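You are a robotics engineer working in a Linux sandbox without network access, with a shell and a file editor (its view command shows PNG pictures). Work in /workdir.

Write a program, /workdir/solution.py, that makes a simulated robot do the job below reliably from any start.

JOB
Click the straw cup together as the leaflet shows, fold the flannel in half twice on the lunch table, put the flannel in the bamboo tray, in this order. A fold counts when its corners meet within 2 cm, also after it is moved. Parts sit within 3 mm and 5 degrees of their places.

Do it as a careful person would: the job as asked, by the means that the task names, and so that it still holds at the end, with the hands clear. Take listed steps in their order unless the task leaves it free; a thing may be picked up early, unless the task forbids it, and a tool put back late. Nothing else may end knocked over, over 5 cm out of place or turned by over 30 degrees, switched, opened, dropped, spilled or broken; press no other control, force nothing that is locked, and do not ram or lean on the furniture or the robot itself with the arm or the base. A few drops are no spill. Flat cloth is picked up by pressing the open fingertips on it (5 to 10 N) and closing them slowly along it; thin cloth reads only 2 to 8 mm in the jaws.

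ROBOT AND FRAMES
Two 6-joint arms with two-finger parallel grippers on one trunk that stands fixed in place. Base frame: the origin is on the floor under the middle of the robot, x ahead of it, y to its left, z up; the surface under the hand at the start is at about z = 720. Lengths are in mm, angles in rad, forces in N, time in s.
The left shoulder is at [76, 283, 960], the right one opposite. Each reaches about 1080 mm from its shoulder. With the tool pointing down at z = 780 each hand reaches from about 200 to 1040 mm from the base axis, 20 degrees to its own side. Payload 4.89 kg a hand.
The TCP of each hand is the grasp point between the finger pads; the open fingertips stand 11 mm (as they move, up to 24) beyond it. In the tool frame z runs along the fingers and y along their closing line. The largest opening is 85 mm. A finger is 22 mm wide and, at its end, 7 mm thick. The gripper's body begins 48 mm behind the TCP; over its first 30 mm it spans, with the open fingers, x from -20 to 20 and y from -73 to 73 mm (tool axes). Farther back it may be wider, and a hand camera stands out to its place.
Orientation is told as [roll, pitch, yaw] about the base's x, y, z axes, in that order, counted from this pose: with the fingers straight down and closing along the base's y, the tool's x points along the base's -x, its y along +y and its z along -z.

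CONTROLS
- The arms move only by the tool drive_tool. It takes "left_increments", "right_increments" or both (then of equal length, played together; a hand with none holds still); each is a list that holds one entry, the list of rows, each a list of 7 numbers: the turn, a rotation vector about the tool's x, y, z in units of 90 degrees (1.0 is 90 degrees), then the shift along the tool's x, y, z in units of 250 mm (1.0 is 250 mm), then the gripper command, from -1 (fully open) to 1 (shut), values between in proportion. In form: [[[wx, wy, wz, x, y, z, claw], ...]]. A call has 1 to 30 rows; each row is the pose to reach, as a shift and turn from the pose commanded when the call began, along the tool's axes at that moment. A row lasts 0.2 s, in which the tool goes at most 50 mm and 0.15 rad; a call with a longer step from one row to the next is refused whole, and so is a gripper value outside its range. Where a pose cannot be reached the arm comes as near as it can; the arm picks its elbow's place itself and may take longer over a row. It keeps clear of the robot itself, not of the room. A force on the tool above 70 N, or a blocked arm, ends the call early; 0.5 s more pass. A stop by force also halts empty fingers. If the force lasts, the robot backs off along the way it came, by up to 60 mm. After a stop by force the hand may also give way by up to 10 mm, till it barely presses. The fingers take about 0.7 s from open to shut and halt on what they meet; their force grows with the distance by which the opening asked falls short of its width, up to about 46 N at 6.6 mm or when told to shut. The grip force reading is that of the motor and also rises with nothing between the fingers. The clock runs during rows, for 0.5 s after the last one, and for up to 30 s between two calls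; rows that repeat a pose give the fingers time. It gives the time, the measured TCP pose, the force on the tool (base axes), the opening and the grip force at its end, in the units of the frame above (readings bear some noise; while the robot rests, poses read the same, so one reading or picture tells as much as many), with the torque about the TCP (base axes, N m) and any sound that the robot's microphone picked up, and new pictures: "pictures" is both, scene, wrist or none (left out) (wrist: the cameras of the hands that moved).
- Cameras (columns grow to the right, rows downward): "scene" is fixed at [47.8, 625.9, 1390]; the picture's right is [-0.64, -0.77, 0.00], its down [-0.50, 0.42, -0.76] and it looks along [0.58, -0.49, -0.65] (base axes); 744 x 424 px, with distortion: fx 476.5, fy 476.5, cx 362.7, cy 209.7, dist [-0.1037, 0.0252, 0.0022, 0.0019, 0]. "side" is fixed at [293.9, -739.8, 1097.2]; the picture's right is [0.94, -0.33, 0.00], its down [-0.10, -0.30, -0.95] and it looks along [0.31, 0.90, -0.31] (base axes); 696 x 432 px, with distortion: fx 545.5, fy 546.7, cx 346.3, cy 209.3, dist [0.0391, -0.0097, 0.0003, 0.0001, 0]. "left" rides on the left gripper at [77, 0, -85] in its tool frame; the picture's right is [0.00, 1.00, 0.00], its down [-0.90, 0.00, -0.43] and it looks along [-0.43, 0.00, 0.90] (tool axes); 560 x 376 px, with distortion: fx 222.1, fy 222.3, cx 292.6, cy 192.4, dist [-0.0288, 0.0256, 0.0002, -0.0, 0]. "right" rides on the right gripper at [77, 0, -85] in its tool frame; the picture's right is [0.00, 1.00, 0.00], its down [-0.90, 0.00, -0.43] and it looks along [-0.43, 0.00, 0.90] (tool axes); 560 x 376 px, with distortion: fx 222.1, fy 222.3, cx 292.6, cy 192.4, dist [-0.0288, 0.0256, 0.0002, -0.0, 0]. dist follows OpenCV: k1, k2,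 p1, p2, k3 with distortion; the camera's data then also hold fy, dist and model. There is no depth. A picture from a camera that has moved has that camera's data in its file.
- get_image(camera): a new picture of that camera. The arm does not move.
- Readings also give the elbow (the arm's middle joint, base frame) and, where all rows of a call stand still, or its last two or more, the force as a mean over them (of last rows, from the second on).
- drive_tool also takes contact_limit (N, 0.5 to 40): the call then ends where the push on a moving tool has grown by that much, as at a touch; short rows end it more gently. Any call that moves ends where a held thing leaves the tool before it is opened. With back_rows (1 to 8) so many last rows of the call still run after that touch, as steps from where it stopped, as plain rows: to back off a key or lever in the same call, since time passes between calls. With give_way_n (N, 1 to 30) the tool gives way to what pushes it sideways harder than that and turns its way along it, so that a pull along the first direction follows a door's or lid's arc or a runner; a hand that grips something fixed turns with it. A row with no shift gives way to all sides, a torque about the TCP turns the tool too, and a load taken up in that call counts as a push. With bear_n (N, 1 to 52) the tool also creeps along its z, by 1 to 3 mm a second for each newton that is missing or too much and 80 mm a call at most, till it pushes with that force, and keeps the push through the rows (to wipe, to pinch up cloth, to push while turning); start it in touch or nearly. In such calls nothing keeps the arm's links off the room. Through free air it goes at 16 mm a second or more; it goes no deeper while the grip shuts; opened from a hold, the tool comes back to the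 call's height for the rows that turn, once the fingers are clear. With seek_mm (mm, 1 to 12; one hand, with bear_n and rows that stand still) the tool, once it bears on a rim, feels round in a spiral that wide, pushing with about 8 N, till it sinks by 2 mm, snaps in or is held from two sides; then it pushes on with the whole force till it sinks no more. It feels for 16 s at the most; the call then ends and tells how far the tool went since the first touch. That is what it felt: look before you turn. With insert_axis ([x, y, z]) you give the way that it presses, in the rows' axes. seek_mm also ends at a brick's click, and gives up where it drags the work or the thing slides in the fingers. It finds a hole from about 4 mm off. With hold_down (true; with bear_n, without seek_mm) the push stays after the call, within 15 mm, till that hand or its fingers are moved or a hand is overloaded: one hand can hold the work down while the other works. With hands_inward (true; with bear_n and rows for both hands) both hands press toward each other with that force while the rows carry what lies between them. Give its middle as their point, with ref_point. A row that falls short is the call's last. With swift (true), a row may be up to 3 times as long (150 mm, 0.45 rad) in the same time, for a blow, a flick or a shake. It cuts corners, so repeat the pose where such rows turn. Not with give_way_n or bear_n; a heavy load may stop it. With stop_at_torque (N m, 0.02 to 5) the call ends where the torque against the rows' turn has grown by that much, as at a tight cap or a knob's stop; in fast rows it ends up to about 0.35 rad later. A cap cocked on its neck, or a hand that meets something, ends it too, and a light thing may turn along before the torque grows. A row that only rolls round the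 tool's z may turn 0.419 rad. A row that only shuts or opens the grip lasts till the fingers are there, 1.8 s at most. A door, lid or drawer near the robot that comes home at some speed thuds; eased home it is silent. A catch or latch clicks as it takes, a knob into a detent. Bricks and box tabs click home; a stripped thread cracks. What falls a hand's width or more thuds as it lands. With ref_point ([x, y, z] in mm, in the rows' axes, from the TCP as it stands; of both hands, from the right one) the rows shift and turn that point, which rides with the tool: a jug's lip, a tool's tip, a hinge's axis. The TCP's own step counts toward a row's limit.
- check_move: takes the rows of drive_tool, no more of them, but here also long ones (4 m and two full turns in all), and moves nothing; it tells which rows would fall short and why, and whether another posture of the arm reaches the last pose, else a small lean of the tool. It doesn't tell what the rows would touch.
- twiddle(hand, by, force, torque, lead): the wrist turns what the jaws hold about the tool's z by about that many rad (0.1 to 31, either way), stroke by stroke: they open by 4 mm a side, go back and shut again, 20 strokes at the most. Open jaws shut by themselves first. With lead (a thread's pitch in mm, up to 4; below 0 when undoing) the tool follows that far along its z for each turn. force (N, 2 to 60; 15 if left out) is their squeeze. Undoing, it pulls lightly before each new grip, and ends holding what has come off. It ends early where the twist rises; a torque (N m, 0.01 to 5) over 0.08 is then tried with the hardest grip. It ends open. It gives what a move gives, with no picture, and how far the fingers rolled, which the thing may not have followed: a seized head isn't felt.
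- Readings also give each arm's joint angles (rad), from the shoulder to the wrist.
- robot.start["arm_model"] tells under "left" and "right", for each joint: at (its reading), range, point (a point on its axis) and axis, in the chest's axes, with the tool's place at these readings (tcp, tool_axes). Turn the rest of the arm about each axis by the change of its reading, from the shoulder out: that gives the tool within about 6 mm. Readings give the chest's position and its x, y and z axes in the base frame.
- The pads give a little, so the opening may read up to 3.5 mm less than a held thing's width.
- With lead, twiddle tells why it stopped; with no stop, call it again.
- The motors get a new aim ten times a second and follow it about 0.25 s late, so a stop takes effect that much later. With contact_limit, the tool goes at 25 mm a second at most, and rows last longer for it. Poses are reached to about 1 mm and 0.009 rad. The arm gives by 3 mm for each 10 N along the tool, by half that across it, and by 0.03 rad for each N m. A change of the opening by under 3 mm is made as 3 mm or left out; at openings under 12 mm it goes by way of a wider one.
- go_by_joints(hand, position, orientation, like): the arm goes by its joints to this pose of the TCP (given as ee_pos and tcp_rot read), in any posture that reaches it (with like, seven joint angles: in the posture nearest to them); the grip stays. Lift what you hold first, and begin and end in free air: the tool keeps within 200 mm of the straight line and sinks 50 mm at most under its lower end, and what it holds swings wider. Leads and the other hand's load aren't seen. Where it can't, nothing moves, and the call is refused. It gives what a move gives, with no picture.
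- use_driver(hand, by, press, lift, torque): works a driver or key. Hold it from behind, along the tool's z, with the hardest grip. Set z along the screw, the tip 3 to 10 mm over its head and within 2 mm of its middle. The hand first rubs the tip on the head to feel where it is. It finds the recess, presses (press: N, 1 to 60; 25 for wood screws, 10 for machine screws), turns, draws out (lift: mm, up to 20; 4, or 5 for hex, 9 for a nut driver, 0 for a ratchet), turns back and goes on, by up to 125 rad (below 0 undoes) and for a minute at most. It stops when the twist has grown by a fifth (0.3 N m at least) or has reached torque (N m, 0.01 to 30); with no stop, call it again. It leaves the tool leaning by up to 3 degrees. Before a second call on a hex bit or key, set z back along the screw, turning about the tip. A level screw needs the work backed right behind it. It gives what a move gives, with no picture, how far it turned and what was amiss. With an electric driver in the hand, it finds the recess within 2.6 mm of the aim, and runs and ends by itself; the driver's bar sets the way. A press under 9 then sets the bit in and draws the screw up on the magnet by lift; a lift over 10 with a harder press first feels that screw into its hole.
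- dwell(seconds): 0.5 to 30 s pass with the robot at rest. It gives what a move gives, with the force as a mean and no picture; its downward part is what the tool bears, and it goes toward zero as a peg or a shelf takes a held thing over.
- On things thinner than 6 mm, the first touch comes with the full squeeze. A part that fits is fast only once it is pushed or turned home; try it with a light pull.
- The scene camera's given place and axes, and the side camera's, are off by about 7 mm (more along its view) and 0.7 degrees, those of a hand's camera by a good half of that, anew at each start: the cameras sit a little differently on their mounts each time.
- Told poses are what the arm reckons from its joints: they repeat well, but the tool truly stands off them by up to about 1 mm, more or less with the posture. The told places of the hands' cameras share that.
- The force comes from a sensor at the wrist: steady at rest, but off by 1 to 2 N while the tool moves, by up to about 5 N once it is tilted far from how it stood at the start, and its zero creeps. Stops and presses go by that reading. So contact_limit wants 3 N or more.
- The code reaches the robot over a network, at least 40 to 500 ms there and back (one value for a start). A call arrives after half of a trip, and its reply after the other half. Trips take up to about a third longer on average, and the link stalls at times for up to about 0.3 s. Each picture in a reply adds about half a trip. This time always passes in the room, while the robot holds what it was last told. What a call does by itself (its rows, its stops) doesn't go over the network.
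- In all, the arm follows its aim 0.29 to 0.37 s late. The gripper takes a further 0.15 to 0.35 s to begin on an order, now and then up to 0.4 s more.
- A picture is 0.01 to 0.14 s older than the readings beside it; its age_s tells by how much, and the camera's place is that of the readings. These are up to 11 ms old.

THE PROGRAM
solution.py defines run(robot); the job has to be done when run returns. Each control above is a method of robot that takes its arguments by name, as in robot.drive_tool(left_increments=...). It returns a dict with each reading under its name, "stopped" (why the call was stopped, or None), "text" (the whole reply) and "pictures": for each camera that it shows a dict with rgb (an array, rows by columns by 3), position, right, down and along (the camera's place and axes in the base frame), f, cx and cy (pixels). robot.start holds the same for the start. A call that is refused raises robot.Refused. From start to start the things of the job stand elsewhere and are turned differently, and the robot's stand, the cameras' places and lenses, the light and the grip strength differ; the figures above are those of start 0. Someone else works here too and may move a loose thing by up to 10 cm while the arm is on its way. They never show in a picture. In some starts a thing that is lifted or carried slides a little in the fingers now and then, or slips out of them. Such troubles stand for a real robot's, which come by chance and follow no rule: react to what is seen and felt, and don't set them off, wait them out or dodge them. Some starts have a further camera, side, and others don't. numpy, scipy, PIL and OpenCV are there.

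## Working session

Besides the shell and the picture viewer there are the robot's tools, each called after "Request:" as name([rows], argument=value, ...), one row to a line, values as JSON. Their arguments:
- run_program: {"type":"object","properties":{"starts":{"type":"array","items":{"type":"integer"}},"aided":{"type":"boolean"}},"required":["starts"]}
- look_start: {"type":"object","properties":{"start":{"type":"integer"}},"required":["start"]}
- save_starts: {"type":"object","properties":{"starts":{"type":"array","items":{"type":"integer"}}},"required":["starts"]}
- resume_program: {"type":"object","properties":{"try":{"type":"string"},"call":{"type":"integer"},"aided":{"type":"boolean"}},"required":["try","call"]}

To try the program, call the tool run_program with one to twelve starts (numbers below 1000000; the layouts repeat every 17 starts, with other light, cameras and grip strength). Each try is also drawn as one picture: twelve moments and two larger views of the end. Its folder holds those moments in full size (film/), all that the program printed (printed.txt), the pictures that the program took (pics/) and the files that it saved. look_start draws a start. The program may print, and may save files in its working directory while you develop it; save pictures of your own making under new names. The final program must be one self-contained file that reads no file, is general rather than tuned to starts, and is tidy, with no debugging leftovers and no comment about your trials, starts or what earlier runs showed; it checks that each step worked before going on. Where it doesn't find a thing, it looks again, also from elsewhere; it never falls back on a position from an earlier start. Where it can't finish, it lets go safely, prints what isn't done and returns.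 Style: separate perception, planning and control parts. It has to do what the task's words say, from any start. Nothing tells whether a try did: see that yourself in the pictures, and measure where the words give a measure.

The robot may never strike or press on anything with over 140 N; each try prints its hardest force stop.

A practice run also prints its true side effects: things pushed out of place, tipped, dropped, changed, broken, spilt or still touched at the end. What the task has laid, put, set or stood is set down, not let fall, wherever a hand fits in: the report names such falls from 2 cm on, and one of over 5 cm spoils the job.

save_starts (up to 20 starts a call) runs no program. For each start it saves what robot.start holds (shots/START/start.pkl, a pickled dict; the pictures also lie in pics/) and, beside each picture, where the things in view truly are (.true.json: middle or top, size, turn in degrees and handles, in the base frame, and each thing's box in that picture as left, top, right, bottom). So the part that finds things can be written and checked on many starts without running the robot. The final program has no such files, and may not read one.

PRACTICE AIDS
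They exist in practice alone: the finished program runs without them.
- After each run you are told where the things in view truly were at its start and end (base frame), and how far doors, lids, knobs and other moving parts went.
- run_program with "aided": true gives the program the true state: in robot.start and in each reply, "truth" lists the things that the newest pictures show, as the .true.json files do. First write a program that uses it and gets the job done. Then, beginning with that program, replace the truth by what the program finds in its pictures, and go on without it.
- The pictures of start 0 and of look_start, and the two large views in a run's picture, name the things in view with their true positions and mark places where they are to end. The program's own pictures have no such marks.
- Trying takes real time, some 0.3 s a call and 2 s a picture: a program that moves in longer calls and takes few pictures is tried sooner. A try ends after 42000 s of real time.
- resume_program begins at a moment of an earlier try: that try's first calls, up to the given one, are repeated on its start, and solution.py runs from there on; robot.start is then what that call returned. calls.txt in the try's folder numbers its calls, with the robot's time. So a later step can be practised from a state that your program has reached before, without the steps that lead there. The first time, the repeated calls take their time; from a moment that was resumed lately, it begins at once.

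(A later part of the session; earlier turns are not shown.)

```bash
cd /workdir; cat src/a_head.py src/b_view.py
```

```text
"""Assemble the straw cup, fold the flannel twice and put it in the bamboo tray.

Lengths are in mm and angles in degrees. x and y are those of the robot's base;
z is the height above the table top.
"""
from collections import namedtuple
from dataclasses import dataclass, replace
from functools import partial
from itertools import combinations, product

import cv2
import numpy as np
from scipy.ndimage import map_coordinates
from scipy.optimize import least_squares
from scipy.spatial.transform import Rotation

# ---------------------------------------------------------------------------
# What is known of the robot and the things
# ---------------------------------------------------------------------------

TABLE_HEIGHT = 720.0
WIDE_OPEN = 85.0
CAMERA_PLACE = np.array([77.0, 0.0, -85.0])     # in the tool frame
SHOULDER_LEVEL, WRIST_LENGTH, WRIST_REACH = 240.0, 242.0, 897.0
GIVE = .3                                       # mm for each N along the tool
TRAVEL_LEVEL = 215.0
BOARD_SIDES, BOARD_THICKNESS = (165.0, 230.0), 8.0
HANDLE_REACH, HANDLE_TOP = 70.0, 72.0
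STAND_TOP = 45.0
TRAY_SIDE, TRAY_RIM = 204.0, 18.0
CLOTH_SIDE = 292.0
SECOND_FOLD_OVERSHOOT = 5.0
HANGING_LEAN = {'left': 80.0, 'right': 60.0}
CLICK_FORCE, SEATING_FORCE, SIDEWAYS_FORCE = 52.0, 22.0, 14.0

X, Y, Z = np.eye(3)


@dataclass(frozen=True)
class Kind:
    """A round part of the cup."""
    name: str
    section: tuple      # closed outline (radius, height), outer wall first
    creases: tuple      # corners of the section that show as edges from above
    colours: tuple      # ranges: least and most hue, least and most saturation
    seat: float         # height of its foot in the finished cup
    entry: float        # height of its foot where it starts to engage
    grip_at: float      # height of the fingertips above its foot
    grip_width: float
    opening: float      # jaws before the grip
    hidden: float = 0   # height below which something else usually covers it
    clicks: bool = False
    contrast: tuple = None      # for a pale part: the mix of red, green and blue in which it stands out
    coloured: float = 0         # height below which its upright wall takes on the table's colour

    @property
    def height(self):
        return max(h for _, h in self.section)

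    @property
    def radius(self):
        return max(r for r, _ in self.section)


HOLDER = Kind('holder', ((0, 0), (34, 0), (34, 46), (30.5, 46), (30.5, 8), (0, 8)), (2, 3),
              ((150, 186, .2, 1),), seat=0, entry=0, grip_at=27, grip_width=57, opening=85, hidden=14)
LINER = Kind('liner', ((0, 0), (30, 0), (30, 90), (27.5, 90), (27.5, 3), (0, 3)), (2, 3),
             ((0, 360, 0, .2),), seat=8, entry=46, grip_at=66, grip_width=60, opening=82, hidden=56,
             contrast=(0, 0, 1), coloured=89)
BAND = Kind('band', ((30.5, 0), (33.5, 0), (33.5, 14), (30.5, 14)), (),
            ((250, 320, .16, 1),), seat=46, entry=98, grip_at=3, grip_width=67, opening=85)
LID = Kind('lid', ((4.5, 0), (33, 0), (33, 14), (11, 14), (11, 28), (4.5, 28)), (5,),
           ((45, 66, .45, 1), (41, 66, .6, 1), (38, 66, .78, 1)),
           seat=89, entry=98, grip_at=15.5, grip_width=22, opening=48, clicks=True)
STRAW = Kind('straw', ((0, 0), (4, 0), (4, 100), (8, 100), (8, 114), (4, 114), (4, 124), (0, 124)), (),
             ((186, 225, .2, 1),), seat=17, entry=117, grip_at=101, grip_width=16, opening=38, hidden=42,
             contrast=(-1, 0, 1), coloured=100)
MOUTHPIECE = Kind('mouthpiece', ((0, 0), (7.4, 0), (7.4, 16), (4.5, 30), (0, 30)), (),
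                  ((322, 368, .2, 1),), seat=131, entry=141, grip_at=2.5, grip_width=15, opening=38, clicks=True)
COVER = Kind('cover', ((0, 0), (14.5, 0), (14.5, 65), (12, 68), (0, 68)), (),
             ((68, 125, .25, 1),), seat=101, entry=117, grip_at=40, grip_width=29, opening=52, clicks=True)
PARTS = (LINER, BAND, LID, STRAW, MOUTHPIECE, COVER)    # in the leaflet's order


class Trouble(Exception):
    """A step cannot be finished."""


# ---------------------------------------------------------------------------
# Geometry
# ---------------------------------------------------------------------------

def unit(v):
    v = np.asarray(v, float)
    return v / np.maximum(np.linalg.norm(v, axis=-1, keepdims=True), 1e-9)


def distance(a, b):
    """Distance as seen from above."""
    return float(np.hypot(a[0] - b[0], a[1] - b[1]))


def at(point, z):
    return np.array([point[0], point[1], z], float)


def heading(v):
    return float(np.degrees(np.arctan2(v[1], v[0])))


def towards(angle):
    return np.array([np.cos(np.radians(angle)), np.sin(np.radians(angle)), 0.0])


def wrap(angle, period=360):
    return (angle + period / 2) % period - period / 2


def turn(axis, angle):
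    return Rotation.from_rotvec(unit(axis) * np.radians(angle)).as_matrix()


def angle_between(a, b):
    return float(np.degrees(np.arccos(np.clip(unit(a) @ unit(b), -1, 1))))


def frame_on(axis):
    """Axes (as columns) whose third is the given one."""
    first = unit(np.cross(Y if abs(axis[1]) < .9 else X, axis))
    return np.column_stack([first, np.cross(axis, first), axis])


def pointing_down(yaw):
    """Tool axes with the fingers down; the camera is on the side of -towards(yaw)."""
    return turn(Z, yaw) @ np.diag([-1.0, 1.0, -1.0])


def leaned(axes, side, angle):
    """The tool axes with the wrist leaned toward a side."""
    return turn(np.cross(Z, side), angle) @ axes


def finger_reach(gap):
    """How far the fingertips stand beyond the TCP at this opening."""
    return 24 - 57.15 * (1 - np.sqrt(1 - (gap / 114.3 - .103) ** 2))


def hand_boxes(gap):
    """Boxes (low corner, high corner) in the tool frame that cover camera, body, knuckles and fingers."""
    half, tip = gap / 2, finger_reach(gap)
    boxes = [((35, -28, -125), (105, 28, -72)),
             ((-40, -64, -170), (40, 64, -78)),
             ((-20, -half - 31, -78), (20, half + 31, -48))]
    for low, high, width, start, end in ((0, 9, 11, tip - 22, tip), (0, 15, 12, tip - 40, tip - 22),
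                                         (0, 31, 20, -48, tip - 40)):
        boxes += [((-width, half + low, start), (width, half + high, end)),
                  ((-width, -half - high, start), (width, -half - low, end))]
    return np.array(boxes, float)


def box_corners(boxes):
    return boxes[:, :1] + np.array(list(product((0, 1), repeat=3))) * (boxes[:, 1:] - boxes[:, :1])


@dataclass(frozen=True)
class Body:
    """A part at a place: the middle of its foot and the direction of its axis."""
    kind: Kind
    foot: np.ndarray
    axis: np.ndarray

    def point(self, height):
        return self.foot + self.axis * height

    @property
    def middle(self):
        return self.point(self.kind.height / 2)

    @property
    def tilt(self):
        return angle_between(self.axis, Z)

    @property
    def lying(self):
        return self.tilt > 40

    @property
    def lowest_seen(self):
        """Its height from which on nothing is likely to cover it."""
        return 0 if self.lying else self.kind.hidden

    def surface(self, spacing=5.0, lowest=0.0):
        """Points spread over its walls."""
        rings, section = [], np.array(self.kind.section, float)
        for a, b in zip(section, np.roll(section, -1, 0)):
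            count = int(np.ceil(np.linalg.norm(b - a) / spacing))
            for r, h in a + np.outer((np.arange(count) + .5) / count, b - a):
                if h >= lowest:
                    t = np.linspace(0, 2 * np.pi, max(6, int(2 * np.pi * r / spacing)), endpoint=False)
                    rings.append(np.column_stack([r * np.cos(t), r * np.sin(t), np.full(len(t), h)]))
        return self.foot + np.vstack(rings) @ frame_on(self.axis).T

    def coloured_surface(self, spacing, lowest):
        return self.surface(spacing, lowest if self.lying else max(lowest, self.kind.coloured))

    def carried(self, origin, axes):
        """The body, given in a frame, in the coordinates that the frame is given in."""
        return Body(self.kind, origin + axes @ self.foot, axes @ self.axis)

    def seen_from(self, origin, axes):
        return Body(self.kind, (self.foot - origin) @ axes, self.axis @ axes)


# ---------------------------------------------------------------------------
# Perception: pictures
# ---------------------------------------------------------------------------

class Camera:
    """What has been learnt about a hand camera."""

    def __init__(self):
        self.mount = np.zeros(6)    # shift (mm) and turn (rad) from the told place, in its own axes
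        self.gains = None           # colour balance that gives the table a set tone


class View:
    """A hand camera's picture without lens distortion, with the hand's pose at that time."""

    def __init__(self, shot, camera, table_height, tcp, tool_axes, gap):
        self.camera, self.tcp, self.tool_axes, self.gap = camera, tcp, tool_axes, gap
        self.told_eye = np.array(shot['position'], float) - table_height * Z
        u, _, vt = np.linalg.svd(np.column_stack([shot['right'], shot['down'], shot['along']]))
        self.told_axes = u @ vt
        self.focal = np.array([shot['f'], shot.get('fy', shot['f'])], float)
        self.centre = np.array([shot['cx'], shot['cy']], float)
        raw = np.asarray(shot['rgb'])[..., :3].astype(np.float32)
        self.size = np.array(raw.shape[1::-1])
        matrix = np.array([[self.focal[0], 0, self.centre[0]], [0, self.focal[1], self.centre[1]], [0, 0, 1]])
        maps = cv2.initUndistortRectifyMap(matrix, np.array(shot.get('dist', np.zeros(5)), float), None,
                                           matrix, tuple(int(n) for n in self.size), cv2.CV_32FC1)
        raw = cv2.remap(raw, *maps, cv2.INTER_CUBIC, borderMode=cv2.BORDER_REPLICATE).clip(0, 255)
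        inside = np.all([(m >= 1) & (m <= n - 2) for m, n in zip(maps, self.size)], 0)
        self.clear = inside & ~self._hand_mask()
        if camera.gains is None:
            camera.gains = table_balance(raw[self.clear])
        self.burnt = raw.max(2) > 250
        self.rgb = raw * camera.gains
        self.rgb /= np.percentile(self.rgb[self.clear].max(1), 75)
        hsv = cv2.cvtColor(cv2.GaussianBlur(self.rgb, (0, 0), .6), cv2.COLOR_RGB2HSV)
        self.hue, self.saturation, self.value = cv2.split(hsv)
        self._masks = {}

    def pose(self, mount=None):
        mount = self.camera.mount if mount is None else mount
        return (self.told_eye + self.told_axes @ mount[:3],
                self.told_axes @ Rotation.from_rotvec(mount[3:]).as_matrix())

    @property
    def eye(self):
        return self.pose()[0]

    def project(self, points, mount=None):
        eye, axes = self.pose(mount)
        local = (np.asarray(points, float) - eye) @ axes
        return local[..., :2] / np.maximum(local[..., 2:], 1) * self.focal + self.centre

    def on_level(self, pixels, z):
        """Where the rays of these pixels meet the level z."""
        eye, axes = self.pose()
        flat = (np.asarray(pixels, float) - self.centre) / self.focal
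        rays = np.concatenate([flat, np.ones_like(flat[..., :1])], -1) @ axes.T
        return eye + rays * (z - eye[2]) / np.minimum(rays[..., 2:], -1e-3)

    def sample(self, image, pixels):
        return map_coordinates(image.astype(np.float32, copy=False), [pixels[..., 1], pixels[..., 0]], order=1)

    def _hand_mask(self):
        mask = np.zeros(self.size[::-1], np.uint8)
        for corners in box_corners(hand_boxes(self.gap)[2:]):
            pixels = self.project(self.tcp + corners @ self.tool_axes.T)
            cv2.fillConvexPoly(mask, cv2.convexHull(pixels.clip(-3000, 3000).astype(np.int32)), 1)
        return cv2.dilate(mask, np.ones((9, 9), np.uint8)) > 0

    def behind_hand(self, points, margin=1.5):
        """Which points the fingers hide."""
        start = (points - self.tcp) @ self.tool_axes
        way = (self.eye - self.tcp) @ self.tool_axes - start
        way = np.where(np.abs(way) < 1e-6, 1e-6, way)
        boxes = hand_boxes(self.gap)[2:, :, None]
        a, b = (boxes[:, 0] - margin - start) / way, (boxes[:, 1] + margin - start) / way
        enter, leave = np.minimum(a, b).max(2), np.maximum(a, b).min(2)
        return ((enter < leave) & (leave > 0) & (enter < 1)).any(0)

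    def mask(self, kind):
        """The pixels in a part's colour."""
        if kind.name not in self._masks:
            found = np.any([((self.hue - low) % 360 <= high - low) & (self.saturation >= pale) & (self.saturation <= full)
                            for low, high, pale, full in kind.colours], 0)
            self._masks[kind.name] = (found & (self.value > .1)).astype(np.float32)
        return self._masks[kind.name]


def table_balance(pixels):
    """Channel gains from a picture that mostly shows the light wooden table."""
    brightness = pixels.sum(1)
    light = pixels[brightness > np.percentile(brightness, 45)]
    unburnt = light[light.max(1) < 250]
    tone = np.median(unburnt if len(unburnt) > 2000 else light, 0)
    return (np.array([1, .87, .64]) / tone).astype(np.float32)
```

```bash
cd /workdir; cat src/c_parts.py src/d_table.py
```

```text
# ---------------------------------------------------------------------------
# Perception: the round parts
# ---------------------------------------------------------------------------

Outline = namedtuple('Outline', 'points pixels normals outer')


def meets_solid(kind, points, ways):
    """Which rays, given in the part's own frame, pass through its walls."""
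    scale = 5
    solid = np.zeros((int(kind.height * scale) + 8, int(kind.radius * scale) + 8), np.uint8)
    cv2.fillPoly(solid, [np.round(np.array(kind.section) * scale + [0, 3]).astype(np.int32)], 1)
    solid = cv2.erode(solid, np.ones((5, 5), np.uint8))
    steps = np.arange(1, np.hypot(kind.height, 2 * kind.radius), 1.2)
    along = points[:, None] + ways[:, None] * steps[:, None]
    row = np.clip(along[..., 2] * scale + 3.5, 0, solid.shape[0] - 1).astype(int)
    column = np.clip(np.hypot(along[..., 0], along[..., 1]) * scale + .5, 0, solid.shape[1] - 1).astype(int)
    return solid[row, column].any(1)


def outline(body, view, lowest=0.0):
    """The edges that a body shows in a view; outer marks those against the background."""
    axes = frame_on(body.axis)
    eye = (view.eye - body.foot) @ axes
    section = np.array(body.kind.section, float)
    sides = np.roll(section, -1, 0) - section
    faces = unit(sides[:, ::-1] * [1, -1])
    pieces = []
    for i, (r, h) in enumerate(section):
        if r > 0:
            t = np.linspace(0, 2 * np.pi, max(20, int(2.5 * r)), endpoint=False)
            out = np.column_stack([np.cos(t), np.sin(t), 0 * t])
            points = r * out + h * Z
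            before, after = (f[0] * out + f[1] * Z for f in (faces[i - 1], faces[i]))
            a, b = (((eye - points) * n).sum(1) > 0 for n in (before, after))
            keep = (a != b) | (a & b & (i in body.kind.creases))
            pieces.append((points[keep], np.cross(Z, out)[keep], (before + after)[keep]))
        if abs(faces[i, 0]) > .1 and r > 0:
            grazing = (r - faces[i, 1] * (eye[2] - h) / faces[i, 0]) / max(np.hypot(*eye[:2]), 1e-6)
            for sign in (1, -1) if abs(grazing) < 1 else ():
                out = towards(heading(eye) + sign * np.degrees(np.arccos(grazing)))
                count = int(np.ceil(np.linalg.norm(sides[i]) / 2.5))
                way = sides[i, 0] * out + sides[i, 1] * Z
                points = r * out + h * Z + np.outer((np.arange(count) + .5) / count, way)
                normal = faces[i, 0] * out + faces[i, 1] * Z
                pieces.append((points, np.tile(unit(way), (count, 1)), np.tile(normal, (count, 1))))
    points, tangents, normals = (np.vstack(p) for p in zip(*pieces))
    rays = unit(eye - points)
    keep = (points[:, 2] >= lowest) & ~meets_solid(body.kind, points, rays)
    outer = ~meets_solid(body.kind, points, -rays)
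    points, tangents, normals = body.foot + points @ axes.T, tangents @ axes.T, normals @ axes.T
    pixels = view.project(points)
    across = unit(view.project(points + .1 * tangents) - pixels)[:, ::-1] * [1, -1]
    across *= np.sign((across * (view.project(points + .1 * normals) - pixels)).sum(1) + 1e-12)[:, None]
    keep &= (pixels > 12).all(1) & (pixels < view.size - 12).all(1) & ~view.behind_hand(points)
    return Outline(points[keep], pixels[keep], across[keep], outer[keep])


def find_edges(body, view, reach, lowest):
    """For the body's outline: the model points, the edges found near them, their normals, weights.

    A wide reach looks for the border of the part's colour, a narrow one for the sharpest step.
    """
    kind, line = body.kind, outline(body, view, lowest)
    mask = view.mask(kind)
    offsets = np.arange(-reach - 1, reach + 1.01, .25 if reach < 3 else .5)
    across = line.pixels[:, None] + line.normals[:, None] * offsets[:, None]
    if reach >= 3 and not kind.contrast:
        profile = view.sample(cv2.GaussianBlur(mask, (0, 0), 1), across)
        step = (profile[:, :-4] - profile[:, 4:]) * line.outer[:, None]
        enough = .25
    else:
        along = line.normals[:, None, ::-1] * [.8, -.8]
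        profile = np.stack([sum(view.sample(view.rgb[..., c], across + k * along) for k in (-1, 0, 1)) / 3
                            for c in range(3)], -1)
        change, offsets, enough = profile[:, :-6] - profile[:, 6:], offsets[1:-1], .07
        if kind.contrast:
            step = change @ kind.contrast
        else:
            inside = np.maximum(*(view.sample(mask, line.pixels - k * line.normals) for k in (1.5, 3)))
            outside = view.sample(mask, line.pixels + 3.5 * line.normals)
            step = np.linalg.norm(change, axis=-1) * (~line.outer | (inside > .3) & (outside < .7))[:, None]
    offsets = offsets[2:-2]
    best = np.argmax(step * np.exp(-.5 * (offsets / reach) ** 2), 1).clip(1, len(offsets) - 2)
    rows = np.arange(len(best))
    for _ in range(4):      # climb to the top of that peak
        best = (best + np.argmax([step[rows, best + k] for k in (-1, 0, 1)], 0) - 1).clip(1, len(offsets) - 2)
    left, top, right = (step[rows, best + k] for k in (-1, 0, 1))
    good = (top > enough) & (top >= left) & (top >= right)
    shift = offsets[best] + (offsets[1] - offsets[0]) * (left - right) / (2 * (left - 2 * top + right) - 1e-9)
    found = line.pixels + line.normals * shift[:, None]
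    return line.points[good], found[good], line.normals[good], np.minimum(top[good] / (4 * enough), 1)


@dataclass
class Guess:
    """A body with the doubt about it: shifts (mm) and turns (degrees) about a pivot, along given axes."""
    body: Body
    shift: tuple
    turn: tuple = (0, 0, 0)
    axes: np.ndarray = None
    pivot: float = None
    lowest: float = None

    def __post_init__(self):
        kind = self.body.kind
        self.axes = np.eye(3) if self.axes is None else self.axes
        self.pivot = kind.height / 2 if self.pivot is None else self.pivot
        self.lowest = self.body.lowest_seen if self.lowest is None else self.lowest
        self.doubt = np.r_[self.shift, np.radians(self.turn)]
        self.free = self.doubt > 0

    def varied(self, values):
        change = np.zeros(6)
        change[self.free] = values * self.doubt[self.free]
        axis = Rotation.from_rotvec(self.axes @ change[3:]).apply(self.body.axis)
        pivot = self.body.point(self.pivot) + self.axes @ change[:3]
        return Body(self.body.kind, pivot - axis * self.pivot, axis)


def moved_along(points, old, new):
    """Points on a body after it has moved from one place to another."""
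    swing = Rotation.from_rotvec(np.cross(old.axis, new.axis)).as_matrix()
    return new.foot + (points - old.foot) @ swing.T


def fit(guesses, views, reaches=(8, 4, 2, 1.2), calibrate=False):
    """Move the guessed bodies onto their edges; with calibrate, the camera's mount is found too."""
    camera = views[0].camera
    mount_doubt = np.r_[2.5, 2.5, 6, [.005] * 3]
    ends = np.cumsum([0] + [g.free.sum() for g in guesses])
    values = np.r_[np.zeros(ends[-1]), camera.mount / mount_doubt if calibrate else []]

    def bodies(v):
        return [g.varied(v[a:b]) for g, a, b in zip(guesses, ends, ends[1:])]

    for reach in reaches:
        before = bodies(values)
        edges = [[find_edges(b, view, reach, g.lowest) for view in views] for b, g in zip(before, guesses)]
        spread = max(.35, reach / 4)

        def errors(v):
            mount = v[ends[-1]:] * mount_doubt if calibrate else None
            out = [v]
            for old, new, found in zip(before, bodies(v), edges):
                for view, (points, pixels, normals, weights) in zip(views, found):
                    off = ((view.project(moved_along(points, old, new), mount) - pixels) * normals).sum(1) / spread
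                    out.append(.5 * weights * np.sign(off) * np.sqrt(np.log1p(off ** 2)))
            return np.concatenate(out)

        values = least_squares(errors, values, method='lm', diff_step=None, max_nfev=12 * (len(values) + 1),
                               xtol=1e-3, ftol=1e-3).x
        if calibrate:
            camera.mount = values[ends[-1]:] * mount_doubt
    return bodies(values)


def agreement(body, views, lowest=None):
    """Near 1 where the part's colour fills the body's outline and stops there; a pale part must show sharp edges."""
    kind = body.kind
    lowest = body.lowest_seen if lowest is None else lowest
    points = body.coloured_surface(max(2.5, kind.radius / 6), lowest)
    total = weight = 0.0
    for view in views:
        pixels, mask = view.project(points), view.mask(kind)
        others = np.max([view.mask(k) for k in (HOLDER,) + PARTS if k is not kind and k is not LINER], 0)
        in_sight = (pixels > 3).all(1) & (pixels < view.size - 3).all(1) & ~view.behind_hand(points)
        seen = in_sight & (view.sample(others, pixels) < .5)
        line = outline(body, view, lowest)
        if seen.mean() > .2 and line.outer.sum() > 5:
            around = line.pixels[line.outer] + 3.5 * line.normals[line.outer]
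            score = view.sample(mask, pixels[seen]).mean() - view.sample(mask, around).mean()
            if kind.contrast:
                on_edges, found, normals, weights = find_edges(body, view, 1.2, lowest)
                close = np.abs(((view.project(on_edges) - found) * normals).sum(1)) < 1.2
                score = min(2 * score, (np.minimum(2 * weights, 1) * close).sum() / len(line.points))
            total, weight = total + seen.mean() * score, weight + seen.mean()
    return total / max(weight, .4 * len(views))


def colour_fill(body, views):
    """A quick measure of how well the part's colour marks a body's place."""
    points = body.coloured_surface(max(4, body.kind.radius / 3), body.lowest_seen)
    around = points + (points - body.middle) * [.7, .7, 0]
    return sum(view.sample(view.mask(body.kind), view.project(points)).mean()
               - .5 * view.sample(view.mask(body.kind), view.project(around)).mean() for view in views)


def colour_patches(kind, view):
    """The middles of the largest patches in a part's colour."""
    mask = cv2.morphologyEx((view.mask(kind) * view.clear).astype(np.uint8), cv2.MORPH_CLOSE, np.ones((3, 3)))
    _, _, stats, centres = cv2.connectedComponentsWithStats(mask)
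    areas = stats[1:, cv2.CC_STAT_AREA]
    return [centres[i + 1] for i in np.argsort(-areas)[:6] if areas[i] >= 12]


def standing_at(kind, view, pixel, level):
    heights = {(kind.hidden + kind.height) / 2, (kind.coloured + kind.height) / 2}
    return [Body(kind, view.on_level(pixel, level + height) - height * Z, Z) for height in heights]


def lying_at(kind, view, pixel, level):
    if kind in (HOLDER, BAND, LID):
        return []
    middle = view.on_level(pixel, level + kind.radius)
    return [Body(kind, middle - axis * kind.height / 2, axis) for axis in map(towards, range(0, 360, 15))]


def best_fit(guesses, views, count):
    """The agreement and the body for the best of the most promising guesses."""
    ranked = sorted(guesses, key=lambda guess: -colour_fill(guess.body, views))
    bodies = [(fit([guess], views)[0], guess.lowest) for guess in ranked[:count]]
    return max([(agreement(body, views, lowest), body) for body, lowest in bodies] + [(0.0, None)], key=lambda pair: pair[0])


def search(kind, views, allowed, last_seen=None):
    """The place, among those allowed, at which the loose part best explains all views; or None."""
    bodies = [body for view in views for pixel in colour_patches(kind, view) for place in (standing_at, lying_at)
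              for body in place(kind, view, pixel, BOARD_THICKNESS / 2) if allowed(body.middle)]
    bodies += [last_seen] if last_seen else []
    score, best = best_fit([Guess(b, (15, 15, 4), (6, 6, 0)) for b in bodies if not b.lying], views, 3)
    lying_score, lying = best_fit([Guess(b, (15, 15, 4), (8, 8, 20)) for b in bodies if b.lying], views, 3)
    if lying_score > .25:
        both_ways = [Body(kind, lying.middle + sign * lying.axis * (shift - kind.height / 2), sign * lying.axis)
                     for sign in (1, -1) for shift in (-.1 * kind.height, 0, .1 * kind.height)]
        lying_score, lying = best_fit([Guess(b, (15, 15, 4), (8, 8, 10)) for b in both_ways], views, 6)
    if lying_score > score + .03:
        score, best = lying_score, lying
    return best if score > .4 else None


def search_seated(kind, views, allowed):
    """Like search, for a part that is in its seat in the cup."""
    guesses = [Guess(body, (15, 15, 0)) for view in views for pixel in colour_patches(kind, view)
               for body in standing_at(kind, view, pixel, kind.seat) if allowed(body.middle)]
    score, best = best_fit(guesses, views, 4)
    return best if score > .4 else None


def settled(body, level=None):
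    """A guess that takes a nearly upright part to stand on the table or the board; the straw may lean in its stand."""
    if level is None and body.tilt < 5:
        level = min((0.0, BOARD_THICKNESS), key=lambda z: abs(z - body.foot[2]))
    if level is None or body.lying:
        return Guess(body, (10, 10, 3), (8, 8, 8))
    lean = 2 * (body.kind is STRAW)
    return Guess(Body(body.kind, at(body.point(body.kind.height * .7), level), Z), (10, 10, 0), (lean, lean, 0))


def fit_in_hand(held, view):
    """Where the fingers really hold a part; both are given in the tool frame."""
    kind, body = held.kind, held.carried(view.tcp, view.tool_axes)
    held_at = {'axes': view.tool_axes, 'pivot': kind.grip_at + 5, 'lowest': 0}
    if kind is STRAW:
        body, = fit([Guess(body, (1, .7, 2), (1.5, 1, 0), **held_at)], [view])
        tip = replace(body, kind=replace(STRAW, section=((0, 0), (4, 0), (4, 12), (0, 12))))
        tip, = fit([Guess(tip, (0, 0, 0), (1, 4, 0), **held_at)], [view], (10, 4, 2, 1.2))
        body = replace(tip, kind=STRAW)
    else:
        body, = fit([Guess(body, (1.5, .2, 2), (.3, 2.5, 0), **held_at)], [view], (4, 2, 1.2))
    return body.seen_from(view.tcp, view.tool_axes)


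def handle_points(holder, angle):
    """Points along both handles, for handles that point at this angle."""
    loop = np.array([(38, 20), (48, 22), (58, 28), (65, 38), (66, 50), (63, 62), (56, 68), (48, 64), (42, 54), (38, 44)])
    return np.vstack([holder.foot + np.outer(loop[:, 0], sign * towards(angle)) + np.outer(loop[:, 1], Z)
                      for sign in (1, -1)])


def handle_heading(holder, views):
    angles = np.arange(-90, 90, 1.5)
    points = np.array([handle_points(holder, a) for a in angles])
    scores = sum(view.sample(cv2.GaussianBlur(view.mask(HOLDER), (0, 0), 2), view.project(points)).sum(1)
                 for view in views)
    return float(angles[np.argmax(scores)])


# ---------------------------------------------------------------------------
# Perception: table, board, tray and flannel
# ---------------------------------------------------------------------------

Rectangle = namedtuple('Rectangle', 'centre heading corners')
Tip = namedtuple('Tip', 'place inward fault')


def seen_from_above(view, image, centre, size, step, angle=0):
    """The image laid out on the level of centre (rows along angle), where it is valid, and the places."""
    rows, columns = (np.arange(-s / 2, s / 2 + step / 2, step) for s in size)
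    places = centre + rows[:, None, None] * towards(angle) + columns[None, :, None] * towards(angle + 90)
    pixels = view.project(places).astype(np.float32)
    laid_out = cv2.remap(image.astype(np.float32), pixels, None, cv2.INTER_LINEAR)
    valid = cv2.remap(view.clear.astype(np.float32), pixels, None, cv2.INTER_LINEAR) > .99
    return laid_out, valid, places


def find_table_edge(view):
    """x of the table's near edge, where the dark floor meets the light top; or None."""
    light, valid, places = seen_from_above(view, view.value, at((400, view.eye[1]), 0), (500, 700), 1)
    rows = np.flatnonzero(valid.mean(1) > .5)
    if len(rows) < 120:
        return None
    profile = np.array([np.percentile(light[r][valid[r]], 65) for r in rows])
    rise = np.convolve(profile, np.r_[np.ones(50), np.full(6, 9), np.full(6, -9), -np.ones(50)] / 104, 'valid')
    return float(places[rows[np.argmax(rise) + 56], 0, 0]) if rise.max() > .15 else None


def find_rectangle(views, sides, near, spread):
    """The rectangle with these sides whose edges show best within spread of a place; or None."""
    step, best, best_score = 2.5, None, .42
    half = np.round(np.array(sides) / 2 / step).astype(int)
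    size = [2 * spread + 1.2 * max(sides)] * 2
    for angle in np.arange(0, 90 if sides[0] == sides[1] else 180, 2.5):
        strength, seen = np.zeros(2, object), 0
        for view in views:
            tone, valid, places = seen_from_above(view, np.log(view.rgb.mean(2) + .05), near, size, step, angle)
            valid = cv2.erode(valid.astype(np.float32), np.ones((5, 5)))
            slopes = [np.abs(cv2.Sobel(tone, cv2.CV_32F, k, 1 - k)) / 8 for k in (0, 1)]
            for k in (0, 1):
                strength[k] = strength[k] + np.clip((slopes[k] - slopes[1 - k]) / .05, 0, 1) * valid
            seen = seen + valid
        scores = []
        for k in (0, 1):
            box = (int(1.7 * half[1 - k]) | 1, 3)[::1 - 2 * k]
            line = cv2.blur(strength[k], box) / np.maximum(cv2.blur(seen, box), .35)
            scores += [np.roll(line, s * half[k], k) for s in (1, -1)]
        score = np.sqrt(np.clip(scores, 0, 1)).mean(0) ** 2 * (np.linalg.norm(places - near, axis=-1) < spread)
        if score.max() > best_score:
            centre = places.reshape(-1, 3)[np.argmax(score)]
            corners = [centre + a * sides[0] / 2 * towards(angle) + b * sides[1] / 2 * towards(angle + 90)
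                       for a, b in ((1, 1), (-1, 1), (-1, -1), (1, -1))]
            best, best_score = Rectangle(centre, float(angle), np.array(corners)), score.max()
    return best


class Patch:
    """The flannel's outline as seen from above."""

    def __init__(self, border, whole):
        self.border, self.whole = border, whole
        flat = border[:, :2].astype(np.float32)
        moments = cv2.moments(flat)
        self.area = moments['m00']
        self.centre = np.array([moments['m10'] / self.area, moments['m01'] / self.area, 0])
        self.heading = wrap(cv2.minAreaRect(flat)[2], 90)

    def corners(self):
        """Near left, near right, far right and far left corner, from lines through its four sides."""
        tips = [self.border[np.argmax(self.border @ towards(self.heading + a))] for a in (135, -135, -45, 45)]
        lines = []
        for a, b in zip(tips, np.roll(tips, -1, 0)):
            length, way = distance(a, b), unit(b - a)
            along, off = (self.border - a) @ way, (self.border - a) @ np.cross(Z, way)
            on_side = (along > .08 * length) & (along < .92 * length) & (np.abs(off) < 35)
            if on_side.sum() < 10:
                return np.array(tips)
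            dx, dy, x, y = cv2.fitLine(self.border[on_side, :2].astype(np.float32), cv2.DIST_L1, 0, .01, .01).ravel()
            lines.append((dy, -dx, dx * y - dy * x))
        crossings = np.cross(np.roll(lines, 1, 0), lines)
        return crossings / (crossings[:, 2:] + 1e-12) * [1, 1, 0]

    def sides(self):
        """Lengths of the near, right, far and left side."""
        corners = self.corners()
        return np.linalg.norm(np.roll(corners, -1, 0) - corners, axis=1)

    def raggedness(self):
        """How far the outline strays from its four straight sides."""
        corners = self.corners()
        polygon = corners[:, :2].astype(np.float32)
        strays = [abs(cv2.pointPolygonTest(polygon, (float(x), float(y)), True)) for x, y, _ in self.border[::4]]
        return max(max(strays), max(np.linalg.norm(self.border - c, axis=1).min() for c in corners))

    def tips(self, arm_length=40):
        """Pointed places of the outline; a true corner has little fault: straight arms, nearly square."""
        count = len(self.border)
        k = int(arm_length * count / np.linalg.norm(np.diff(self.border, axis=0), axis=1).sum())
        before, after = (unit(np.roll(self.border, shift, 0) - self.border) for shift in (k, -k))
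        inward = unit(before + after)
        opening = np.degrees(np.arccos((before * after).sum(1).clip(-1, 1)))
        polygon, found = self.border[:, :2].astype(np.float32), []
        for i in np.argsort(opening)[:(opening < 135).sum()]:
            probe = self.border[i] + 8 * inward[i]
            if (cv2.pointPolygonTest(polygon, (float(probe[0]), float(probe[1])), False) > 0
                    and all(distance(self.border[i], t.place) > 45 for t in found)):
                bend = sum(np.std((self.border[(i + sign * np.arange(k)) % count] - self.border[i])
                                  @ np.cross(Z, way[i])) for sign, way in ((-1, before), (1, after)))
                found.append(Tip(self.border[i], inward[i], 8 * bend + max(0, abs(opening[i] - 82) - 15)))
        return found

    def hem_length(self, a, b):
        """The shorter way round the outline's hull between two places."""
        hull = cv2.convexHull(self.border[:, :2].astype(np.float32))[:, 0]
        walked = np.r_[0, np.cumsum(np.linalg.norm(np.roll(hull, -1, 0) - hull, axis=1))]
        start, end = (walked[np.argmin(np.linalg.norm(hull - p[:2], axis=1))] for p in (a, b))
        return abs(wrap(end - start, walked[-1]))

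    def corner_pairs(self):
        """Pairs of tips, those first that may be the two ends of one hem and lie on the far side."""
        def doubt(pair):
            surplus = self.hem_length(pair[0].place, pair[1].place) - CLOTH_SIDE
            return max(2 * surplus, -.25 * surplus) + sum(t.fault - .1 * t.place[0] for t in pair)

        return sorted((pair for pair in combinations(self.tips(), 2)
                       if distance(pair[0].place, pair[1].place) > 90), key=doubt)


def find_flannel(view, table_edge, level=3.0):
    """The largest patch in the flannel's colour on the table; or None."""
    smooth = cv2.GaussianBlur(view.rgb, (0, 0), .7)
    yellow = (1 - smooth[..., 2] / np.maximum(smooth[..., 1], .02)) * ((view.hue > 15) & (view.hue < 68))
    laid_out, valid, places = seen_from_above(view, yellow * (view.value > .25),
                                              at((table_edge + 225, view.eye[1]), level), (490, 1100), 1)
    core = cv2.erode(((laid_out > .44) & valid).astype(np.uint8), np.ones((15, 15))) > 0
    if core.sum() < 2500:
        return None
    threshold = (np.median(laid_out[core]) + np.median(laid_out[valid & (laid_out < .4) & (laid_out > .05)])) / 2
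    mask = cv2.morphologyEx(((laid_out > threshold) & valid).astype(np.uint8), cv2.MORPH_OPEN,
                            cv2.getStructuringElement(cv2.MORPH_ELLIPSE, (7, 7)))
    borders = cv2.findContours(mask, cv2.RETR_EXTERNAL, cv2.CHAIN_APPROX_NONE)[0]
    columns, rows = max(borders, key=cv2.contourArea)[:, 0].T
    at_limit = cv2.erode(valid.astype(np.uint8), np.ones((7, 7)))[rows, columns] == 0
    return Patch(places[rows, columns] * [1, 1, 0], whole=at_limit.sum() < 10)
```

```bash
cd /workdir; cat src/e_plan.py src/f_clothplan.py
```

```text
# ---------------------------------------------------------------------------
# Planning: where things are, and how the hand gets at them
# ---------------------------------------------------------------------------

Way = namedtuple('Way', 'place axes opening', defaults=(None, None, None))


class Scene:
    """What is known of the table."""

    def __init__(self):
        self.edge = None        # x of the table's near edge
        self.board = None
        self.stand = None       # foot of the straw's stand
        self.handles = 0.0      # heading of the holder's handles
        self.bodies = {}        # by kind, wherever they were last seen
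        self.in_cup = []        # kinds that have been fitted

    def may_hold_a_part(self, place):
        left_end = self.board.corners[:, 1].max() + 230 if self.board else 300
        return self.edge < place[0] < self.edge + 445 and -850 < place[1] < left_end

    def inset(self, points):
        """How far these points lie inside the board's outline."""
        local = (np.atleast_2d(points) - self.board.centre) @ turn(Z, self.board.heading)
        return (np.array(BOARD_SIDES) / 2 - np.abs(local[:, :2])).min(1)

    def level(self, points):
        """Height of the table or the board under these points."""
        return BOARD_THICKNESS * (self.inset(points) > -3)

    def sure_level(self, body):
        """Height of what a part stands on, or None near the board's edge."""
        inset = self.inset(body.middle)[0]
        return BOARD_THICKNESS if inset > 18 else 0.0 if inset < -18 - body.kind.radius else None

    def move_board(self, board):
        if self.stand is not None:
            spin = turn(Z, wrap(board.heading - self.board.heading, 180))
            self.stand = at(board.centre + spin @ (self.stand - self.board.centre), 0)
        self.board = board

    def place_cup(self, place):
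        for kind in [HOLDER] + self.in_cup:
            self.bodies[kind] = Body(kind, at(place, kind.seat), Z)

    def board_edge(self):
        corners = self.board.corners
        return np.vstack([np.linspace(a, b, 70) for a, b in zip(corners, np.roll(corners, -1, 0))])

    def obstacles(self, *without):
        points = [body.surface() for kind, body in self.bodies.items() if kind not in without]
        if HOLDER in self.bodies and HOLDER not in without:
            points += [handle_points(self.bodies[HOLDER], self.handles + a) for a in (-7, 0, 7)]
        if self.stand is not None:
            points.append([self.stand + 10 * towards(a) + STAND_TOP * Z for a in range(0, 360, 30)])
        return np.vstack(points)

    @property
    def cup(self):
        return self.bodies[HOLDER].foot

    @property
    def cup_face(self):
        """The part by which the cup is best known from above."""
        return next((kind for kind in (LID, LINER) if kind in self.in_cup), HOLDER)

    @property
    def cup_top(self):
        return max([HANDLE_TOP] + [kind.seat + kind.height for kind in self.in_cup])

    @property
    def free_spot(self):
        """A place beside the board that is free once the holder has left it."""
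        return np.array([self.edge + 210, self.board.corners[:, 1].max() + 100, 0])

    @property
    def cloth_line(self):
        """y of the middle of the free strip between the board and the tray."""
        return self.board.corners[:, 1].max() + 185


def attitude(axes, azimuth):
    """Tool axes as a lean (rotation vector) and a yaw within half a turn of the azimuth."""
    lean = unit(np.cross(-Z, axes[:, 2])) * np.radians(angle_between(-Z, axes[:, 2]))
    upright = Rotation.from_rotvec(-lean).as_matrix() @ axes
    return lean, azimuth + wrap(heading(-upright[:, 0]) - azimuth)


def nearest_yaw(closing_line, wanted):
    """The yaw nearest to the wanted one at which the fingers close along a line."""
    return wanted + wrap(heading(closing_line) - 90 - wanted, 180)


def overreach(way, base):
    """How much too far from the arm's base a pose lies."""
    wrist = way.place - WRIST_LENGTH * way.axes[:, 2] - at(base, SHOULDER_LEVEL)
    return max(0.0, np.hypot(*wrist[:2]) - np.sqrt(max(WRIST_REACH ** 2 - wrist[2] ** 2, 0)))


def within_reach(way, base):
    return way._replace(place=way.place + overreach(way, base) * unit(base - at(way.place, 0)))


def camera_above(place, height, yaw=0.0, lean=0.0):
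    axes = leaned(pointing_down(yaw), towards(yaw), lean)
    return Way(at(place, height) - axes @ CAMERA_PLACE, axes)


def clearance(scene, obstacles, place, axes, gap):
    """Room around the hand; room above the table or the board counts fourfold."""
    boxes = hand_boxes(gap)
    local = (obstacles - place) @ axes
    local = local[((local > boxes[:, 0].min(0) - 15) & (local < boxes[:, 1].max(0) + 15)).all(1)]
    outside = np.maximum(boxes[:, None, 0] - local, local - boxes[:, None, 1])
    around = np.linalg.norm(outside.clip(0), axis=2) + outside.max(2).clip(max=0)
    corners = place + box_corners(boxes).reshape(-1, 3) @ axes.T
    return min(around.min(initial=15), 4 * (corners[:, 2] - scene.level(corners)).min())


def passing_height(obstacles, start, end, below, radius=55):
    """Lowest level for the TCP between two places, for a hand or load that reaches so far below it."""
    way = at(end, 0) - at(start, 0)
    offsets = (obstacles - start) * [1, 1, 0]
    off = np.linalg.norm(offsets - np.outer((offsets @ way / max(way @ way, 1)).clip(0, 1), way), axis=1)
    needed = obstacles[:, 2] + np.select([off < radius + 10, off < 125], [below + 12, -35], -1e3)
    return max(needed.max(), below + 22)


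def grasps_from_the_top(body):
    kind = body.kind
    swing = turn(np.cross(Z, body.axis), body.tilt)
    place = body.point(kind.grip_at + finger_reach(kind.grip_width) + (2 if kind is BAND and body.tilt > 5 else 0))
    return [Way(place, swing @ pointing_down(yaw), kind.opening) for yaw in range(-180, 180, 5)]


def grasps_from_the_side(scene, body):
    """Across a lying part, with the wrist leaned toward its top end."""
    kind = body.kind
    spot, top_end = body.point(kind.grip_at + 10), heading(body.axis)
    grasps = []
    for lean, flip, skew, play in product((22, 32), (180, 0), (0, -10, 10), (18, 11)):
        axes = leaned(pointing_down(top_end + flip + skew), towards(top_end + skew), lean)
        lowest = scene.level(spot)[0] + 2 + 11 * np.sin(np.radians(lean))
        depth = min(10, spot[2] - lowest) / np.cos(np.radians(lean))
        grasps.append(Way(spot + axes[:, 2] * (depth - finger_reach(kind.grip_width)), axes, kind.grip_width + play))
    return grasps


def grasps_across(scene, body):
    """Straight down on a lying part, only to move it."""
    kind = body.kind
    width = 8 if kind is STRAW else kind.grip_width
    spots = [body.point(share * kind.height) for share in ((.2, .35, .5, .65) if kind is STRAW else (.5,))]
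    return [Way(at(spot, max(scene.level(spot)[0] + 2, spot[2] - 10) + finger_reach(width)),
                pointing_down(heading(body.axis) + flip), width + play)
            for spot, flip, play in product(spots, (180, 0), (18, 11))]


def plan_grasp(scene, body, base, wanted_yaw):
    """The grasp with most room for the hand, on the way in too, that lies nearest to the wanted yaw."""
    kind, azimuth = body.kind, heading(body.foot - base)
    obstacles = scene.obstacles(kind)
    if body.surface()[:, 2].min() < BOARD_THICKNESS / 2:
        obstacles = np.vstack([obstacles, scene.board_edge()])
    obstacles = obstacles[np.linalg.norm(obstacles - body.middle, axis=1) < 280]

    def room(grasp):
        return min(clearance(scene, obstacles, grasp.place - grasp.axes[:, 2] * back, grasp.axes, gap)
                   for back, gap in [(0, min(kind.grip_width, grasp.opening - 11))]
                   + [(back, grasp.opening) for back in (0, 25, 50, 100)])

    def merit(grasp):
        askew = abs(grasp.axes[:, 1] @ (towards(scene.handles) if kind is HOLDER else body.axis))
        return (min(room(grasp), 5 if body.lying else 12) - 15 * askew - .3 * overreach(grasp, base)
                - .004 * abs(attitude(grasp.axes, azimuth)[1] - wanted_yaw))

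    def best(grasps):
        return max((g for g in grasps if abs(attitude(g.axes, azimuth)[1] - azimuth) < 160), key=merit)

    if not body.lying:
        return best(g for g in grasps_from_the_top(body)
                    if kind is not HOLDER or abs(g.axes[:, 1] @ towards(scene.handles)) < .2)
    direct, across = best(grasps_from_the_side(scene, body)), best(grasps_across(scene, body))
    return across if room(direct) < min(1, room(across) - 2) else direct


def fitting_attitudes(scene, held, base):
    """Tool axes that hold the part upright over the cup, the best first."""
    cup, kind = scene.cup, held.kind
    azimuth, obstacles = heading(cup - base), scene.obstacles(kind)
    axis = pointing_down(0) @ held.axis
    upright = turn(np.cross(axis, Z), angle_between(axis, Z)) @ pointing_down(0)

    def merit(axes):
        place = at(cup, kind.seat) - axes @ held.foot
        room = min(clearance(scene, obstacles, place, axes, gap) for gap in (kind.grip_width, kind.opening))
        wrist_inward = -axes[:, 2] @ towards(azimuth + 180)
        return min(room, 12) - 6 * abs(wrist_inward) - .02 * abs(attitude(axes, azimuth)[1] - azimuth)

    options = [turn(Z, yaw) @ upright for yaw in range(0, 360, 15)]
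    return sorted((a for a in options if abs(attitude(a, azimuth)[1] - azimuth) < 150), key=merit, reverse=True)


def assembly_spot(scene):
    """A free place near the table's edge, to the right of the board, where the cup is out of the way."""
    obstacles = scene.obstacles(HOLDER)
    right_end = scene.board.corners[:, 1].min()
    spots = [np.array([scene.edge + ahead, right_end - aside, 0]) for ahead in (100, 85) for aside in (60, 90, 120, 30)]
    return max(spots, key=lambda spot: min(np.linalg.norm((obstacles - spot)[:, :2], axis=1).min(), 105))


# ---------------------------------------------------------------------------
# Planning: the flannel
# ---------------------------------------------------------------------------

def fingertips_at(place, axes, gap, side=None):
    """The pose that puts the middle of the fingertips, or the pad of the finger on one side, at a place."""
    if side is not None:
        place = place - axes[:, 1] * np.sign(axes[:, 1] @ side) * gap / 2
    return Way(place - axes[:, 2] * finger_reach(gap), axes)


@dataclass
class Pinch:
    """Open fingers set on the cloth; they close about the spot, or toward the finger on one side."""
    spot: np.ndarray
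    axes: np.ndarray
    opening: float
    side: np.ndarray = None

    def pose(self, z, gap):
        return fingertips_at(at(self.spot, z), self.axes, gap, self.side)

    def height(self, tcp):
        """z of the fingertips for a place of the open hand."""
        return tcp[2] - self.pose(0, self.opening).place[2]

    def closing(self, z, steps=6):
        """Rows that shut the fingers, which lag by a row, with their tips kept on one level."""
        asked = list(np.linspace(self.opening, 14, steps + 1)[1:]) + [0, 0]
        actual = [self.opening] + asked[:steps - 1] + [12, 8]
        return [self.pose(z + .05 * i, gap)._replace(opening=order) for i, (order, gap) in enumerate(zip(asked, actual))]


class Scoop(Pinch):
    """The finger on one side pins the packet, while the other slides under its edge along the table."""

    def pose(self, z, gap, pinned=None):
        rise = (z if pinned is None else pinned) + .5
        lean = min(30, np.degrees(np.arcsin(np.clip(rise / (gap + 7), 0, 1))))
        return fingertips_at(at(self.spot, z), leaned(self.axes, -self.side, lean), gap, self.side)

    def closing(self, z, steps=None):
        asked = [74, 64, 54, 46, 38, 32, 26, 20, 14, 0, 0]
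        return [self.pose(z, gap)._replace(opening=order) for order, gap in zip(asked, [self.opening] + asked[:8] + [16, 16])]


def corner_pinch(tip, centre, side, base):
    """Along the corner's diagonal, so that it points outward when the cloth is laid; side is 1 for the left hand."""
    inward = unit(tip.inward + unit(centre - tip.place))
    yaw = heading(inward) + 90 * side
    if abs(wrap(yaw - heading(tip.place - base))) > 155:
        yaw += 180
    return Pinch(tip.place + 42 * inward, pointing_down(yaw), 60)


def laying_ways(scene, y, side):
    """One hand's way to lower the hanging cloth past the table's edge and draw it flat onto the top.

    side is 1 for the left hand and -1 for the right one.
    """
    course = ((-20, 330, 90, 0), (-20, 210, 90, 0), (75, 180, 80, 0), (195, 100, 65, 0),
              (280, 65, 50, 0), (340, 58, 45, 0), (328, 34, 45, 8))
    return [Way(np.array([scene.edge + ahead, y - side * slack, z]), pointing_down(-side * yaw))
            for ahead, z, yaw, slack in course]


def middle_pinches(corners):
    """For the left and the right hand: the ends of the line that halves the flat cloth."""
    near_left, near_right, far_right, far_left = corners
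    leftward = unit(near_left - near_right)
    return [Pinch(near + unit(far - near) * 147 - side * 39 * leftward,
                  pointing_down(nearest_yaw(np.cross(Z, leftward), -90 * side)), 76)
            for near, far, side in ((near_left, far_left, 1), (near_right, far_right, -1))]


def first_fold_ways(scene, offset, axes, hanging_lean):
    """One hand's way to hang the halved cloth past the table's edge and draw it onto the top, fold first."""
    course = ((5, 160, hanging_lean), (5, 80, hanging_lean), (45, 70, hanging_lean), (100, 65, min(hanging_lean, 60)),
              (185, 33, 30), (210, 30, 30))
    return [fingertips_at(np.array([scene.edge + ahead, scene.cloth_line, z]) + offset, leaned(axes, X, lean), 10)
            for ahead, z, lean in course]


def second_fold(corners):
    """The pinch at the strip's right end, the way over to its left end, and the way out of the cloth."""
    near_left, near_right, far_right, far_left = corners
    leftward = unit(near_left - near_right)
    inward = np.cross(leftward, Z)
    upright = pointing_down(nearest_yaw(leftward, 0))
    pinch = Pinch(near_right + 53 * leftward + 50 * inward, leaned(upright, leftward, -7), 60, leftward)
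    end = near_left - (53 - SECOND_FOLD_OVERSHOOT) * leftward + 50 * inward
    over = []
    for t in np.linspace(0, 1, 9)[1:]:
        place = pinch.spot + (end - pinch.spot) * (1 - np.cos(np.pi * t)) / 2
        axes = leaned(upright, leftward, -7 + 67 * min(1, 1.3 * t))
        over.append(fingertips_at(at(place, 30 - 8 * t + 53 * np.sin(np.pi * t)), axes, 10, leftward))
    out = [fingertips_at(at(end, 22 + .05 * i), axes, gap, leftward)._replace(opening=order)
           for i, (order, gap) in enumerate(zip((14, 30, 45, 60, 75, 75, 75), (10, 14, 30, 45, 60, 75, 75)))]
    out += [fingertips_at(at(end + away * leftward, z), axes, 75, leftward) for away, z in ((29, 32), (73, 52), (73, 122))]
    return pinch, over, out


def corner_scoop(patch, open_corner):
    """The scoop along the packet's diagonal at the corner where the flannel's four corners meet."""
    corner = min(patch.corners(), key=lambda c: distance(c, open_corner))
    outward = towards(heading(corner - patch.centre) + wrap(patch.heading + 45 - heading(corner - patch.centre), 90))
    return Scoop(corner - 74 * outward, pointing_down(nearest_yaw(outward, 0)), WIDE_OPEN - 1, -outward)


def lies_in(patch, tray):
    return np.abs((patch.border - tray.centre) @ turn(Z, tray.heading))[:, :2].max() < TRAY_SIDE / 2 + 3


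def drag_to_tray(scoop, axes, z, packet_centre, tray):
    """The way that draws the packet, corner first, along a diagonal into the tray; and the way out of it."""
    start, facing = at(scoop.spot, 0), heading(-scoop.side)
    course = heading(tray.centre - packet_centre)
    arrival = course + wrap(tray.heading + 45 - course, 90)
    end = at(tray.centre, 0) + turn(Z, arrival - facing) @ (start - packet_centre)
    lead = distance(start, end) / 2.5
    knots = np.array([start, start + lead * towards((course + facing) / 2), end - lead * towards(arrival), end])
    drag = []
    for t in np.linspace(0, 1, 11)[1:]:
        place = np.array([(1 - t) ** 3, 3 * (1 - t) ** 2 * t, 3 * (1 - t) * t ** 2, t ** 3]) @ knots
        spin = turn(Z, wrap(arrival - facing) * min(1, 1.25 * t))
        drag.append(fingertips_at(at(place, z + (35 if t < .85 else 25)), spin @ axes, 16, spin @ scoop.side))
    drag.append(fingertips_at(at(end, z + 9), spin @ axes, 16, spin @ scoop.side))
    out = [fingertips_at(at(end, z + 9 + rise), spin @ axes, gap, spin @ scoop.side)._replace(opening=order)
           for order, gap, rise in zip((14, 28, 42, 56, 70, 70, 70, 70), (16, 16, 28, 42, 56, 70, 70, 70),
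                                       (0, .05, .1, .15, .2, .25, .3, 50))]
    return drag, out, end + 74 * towards(arrival)
```

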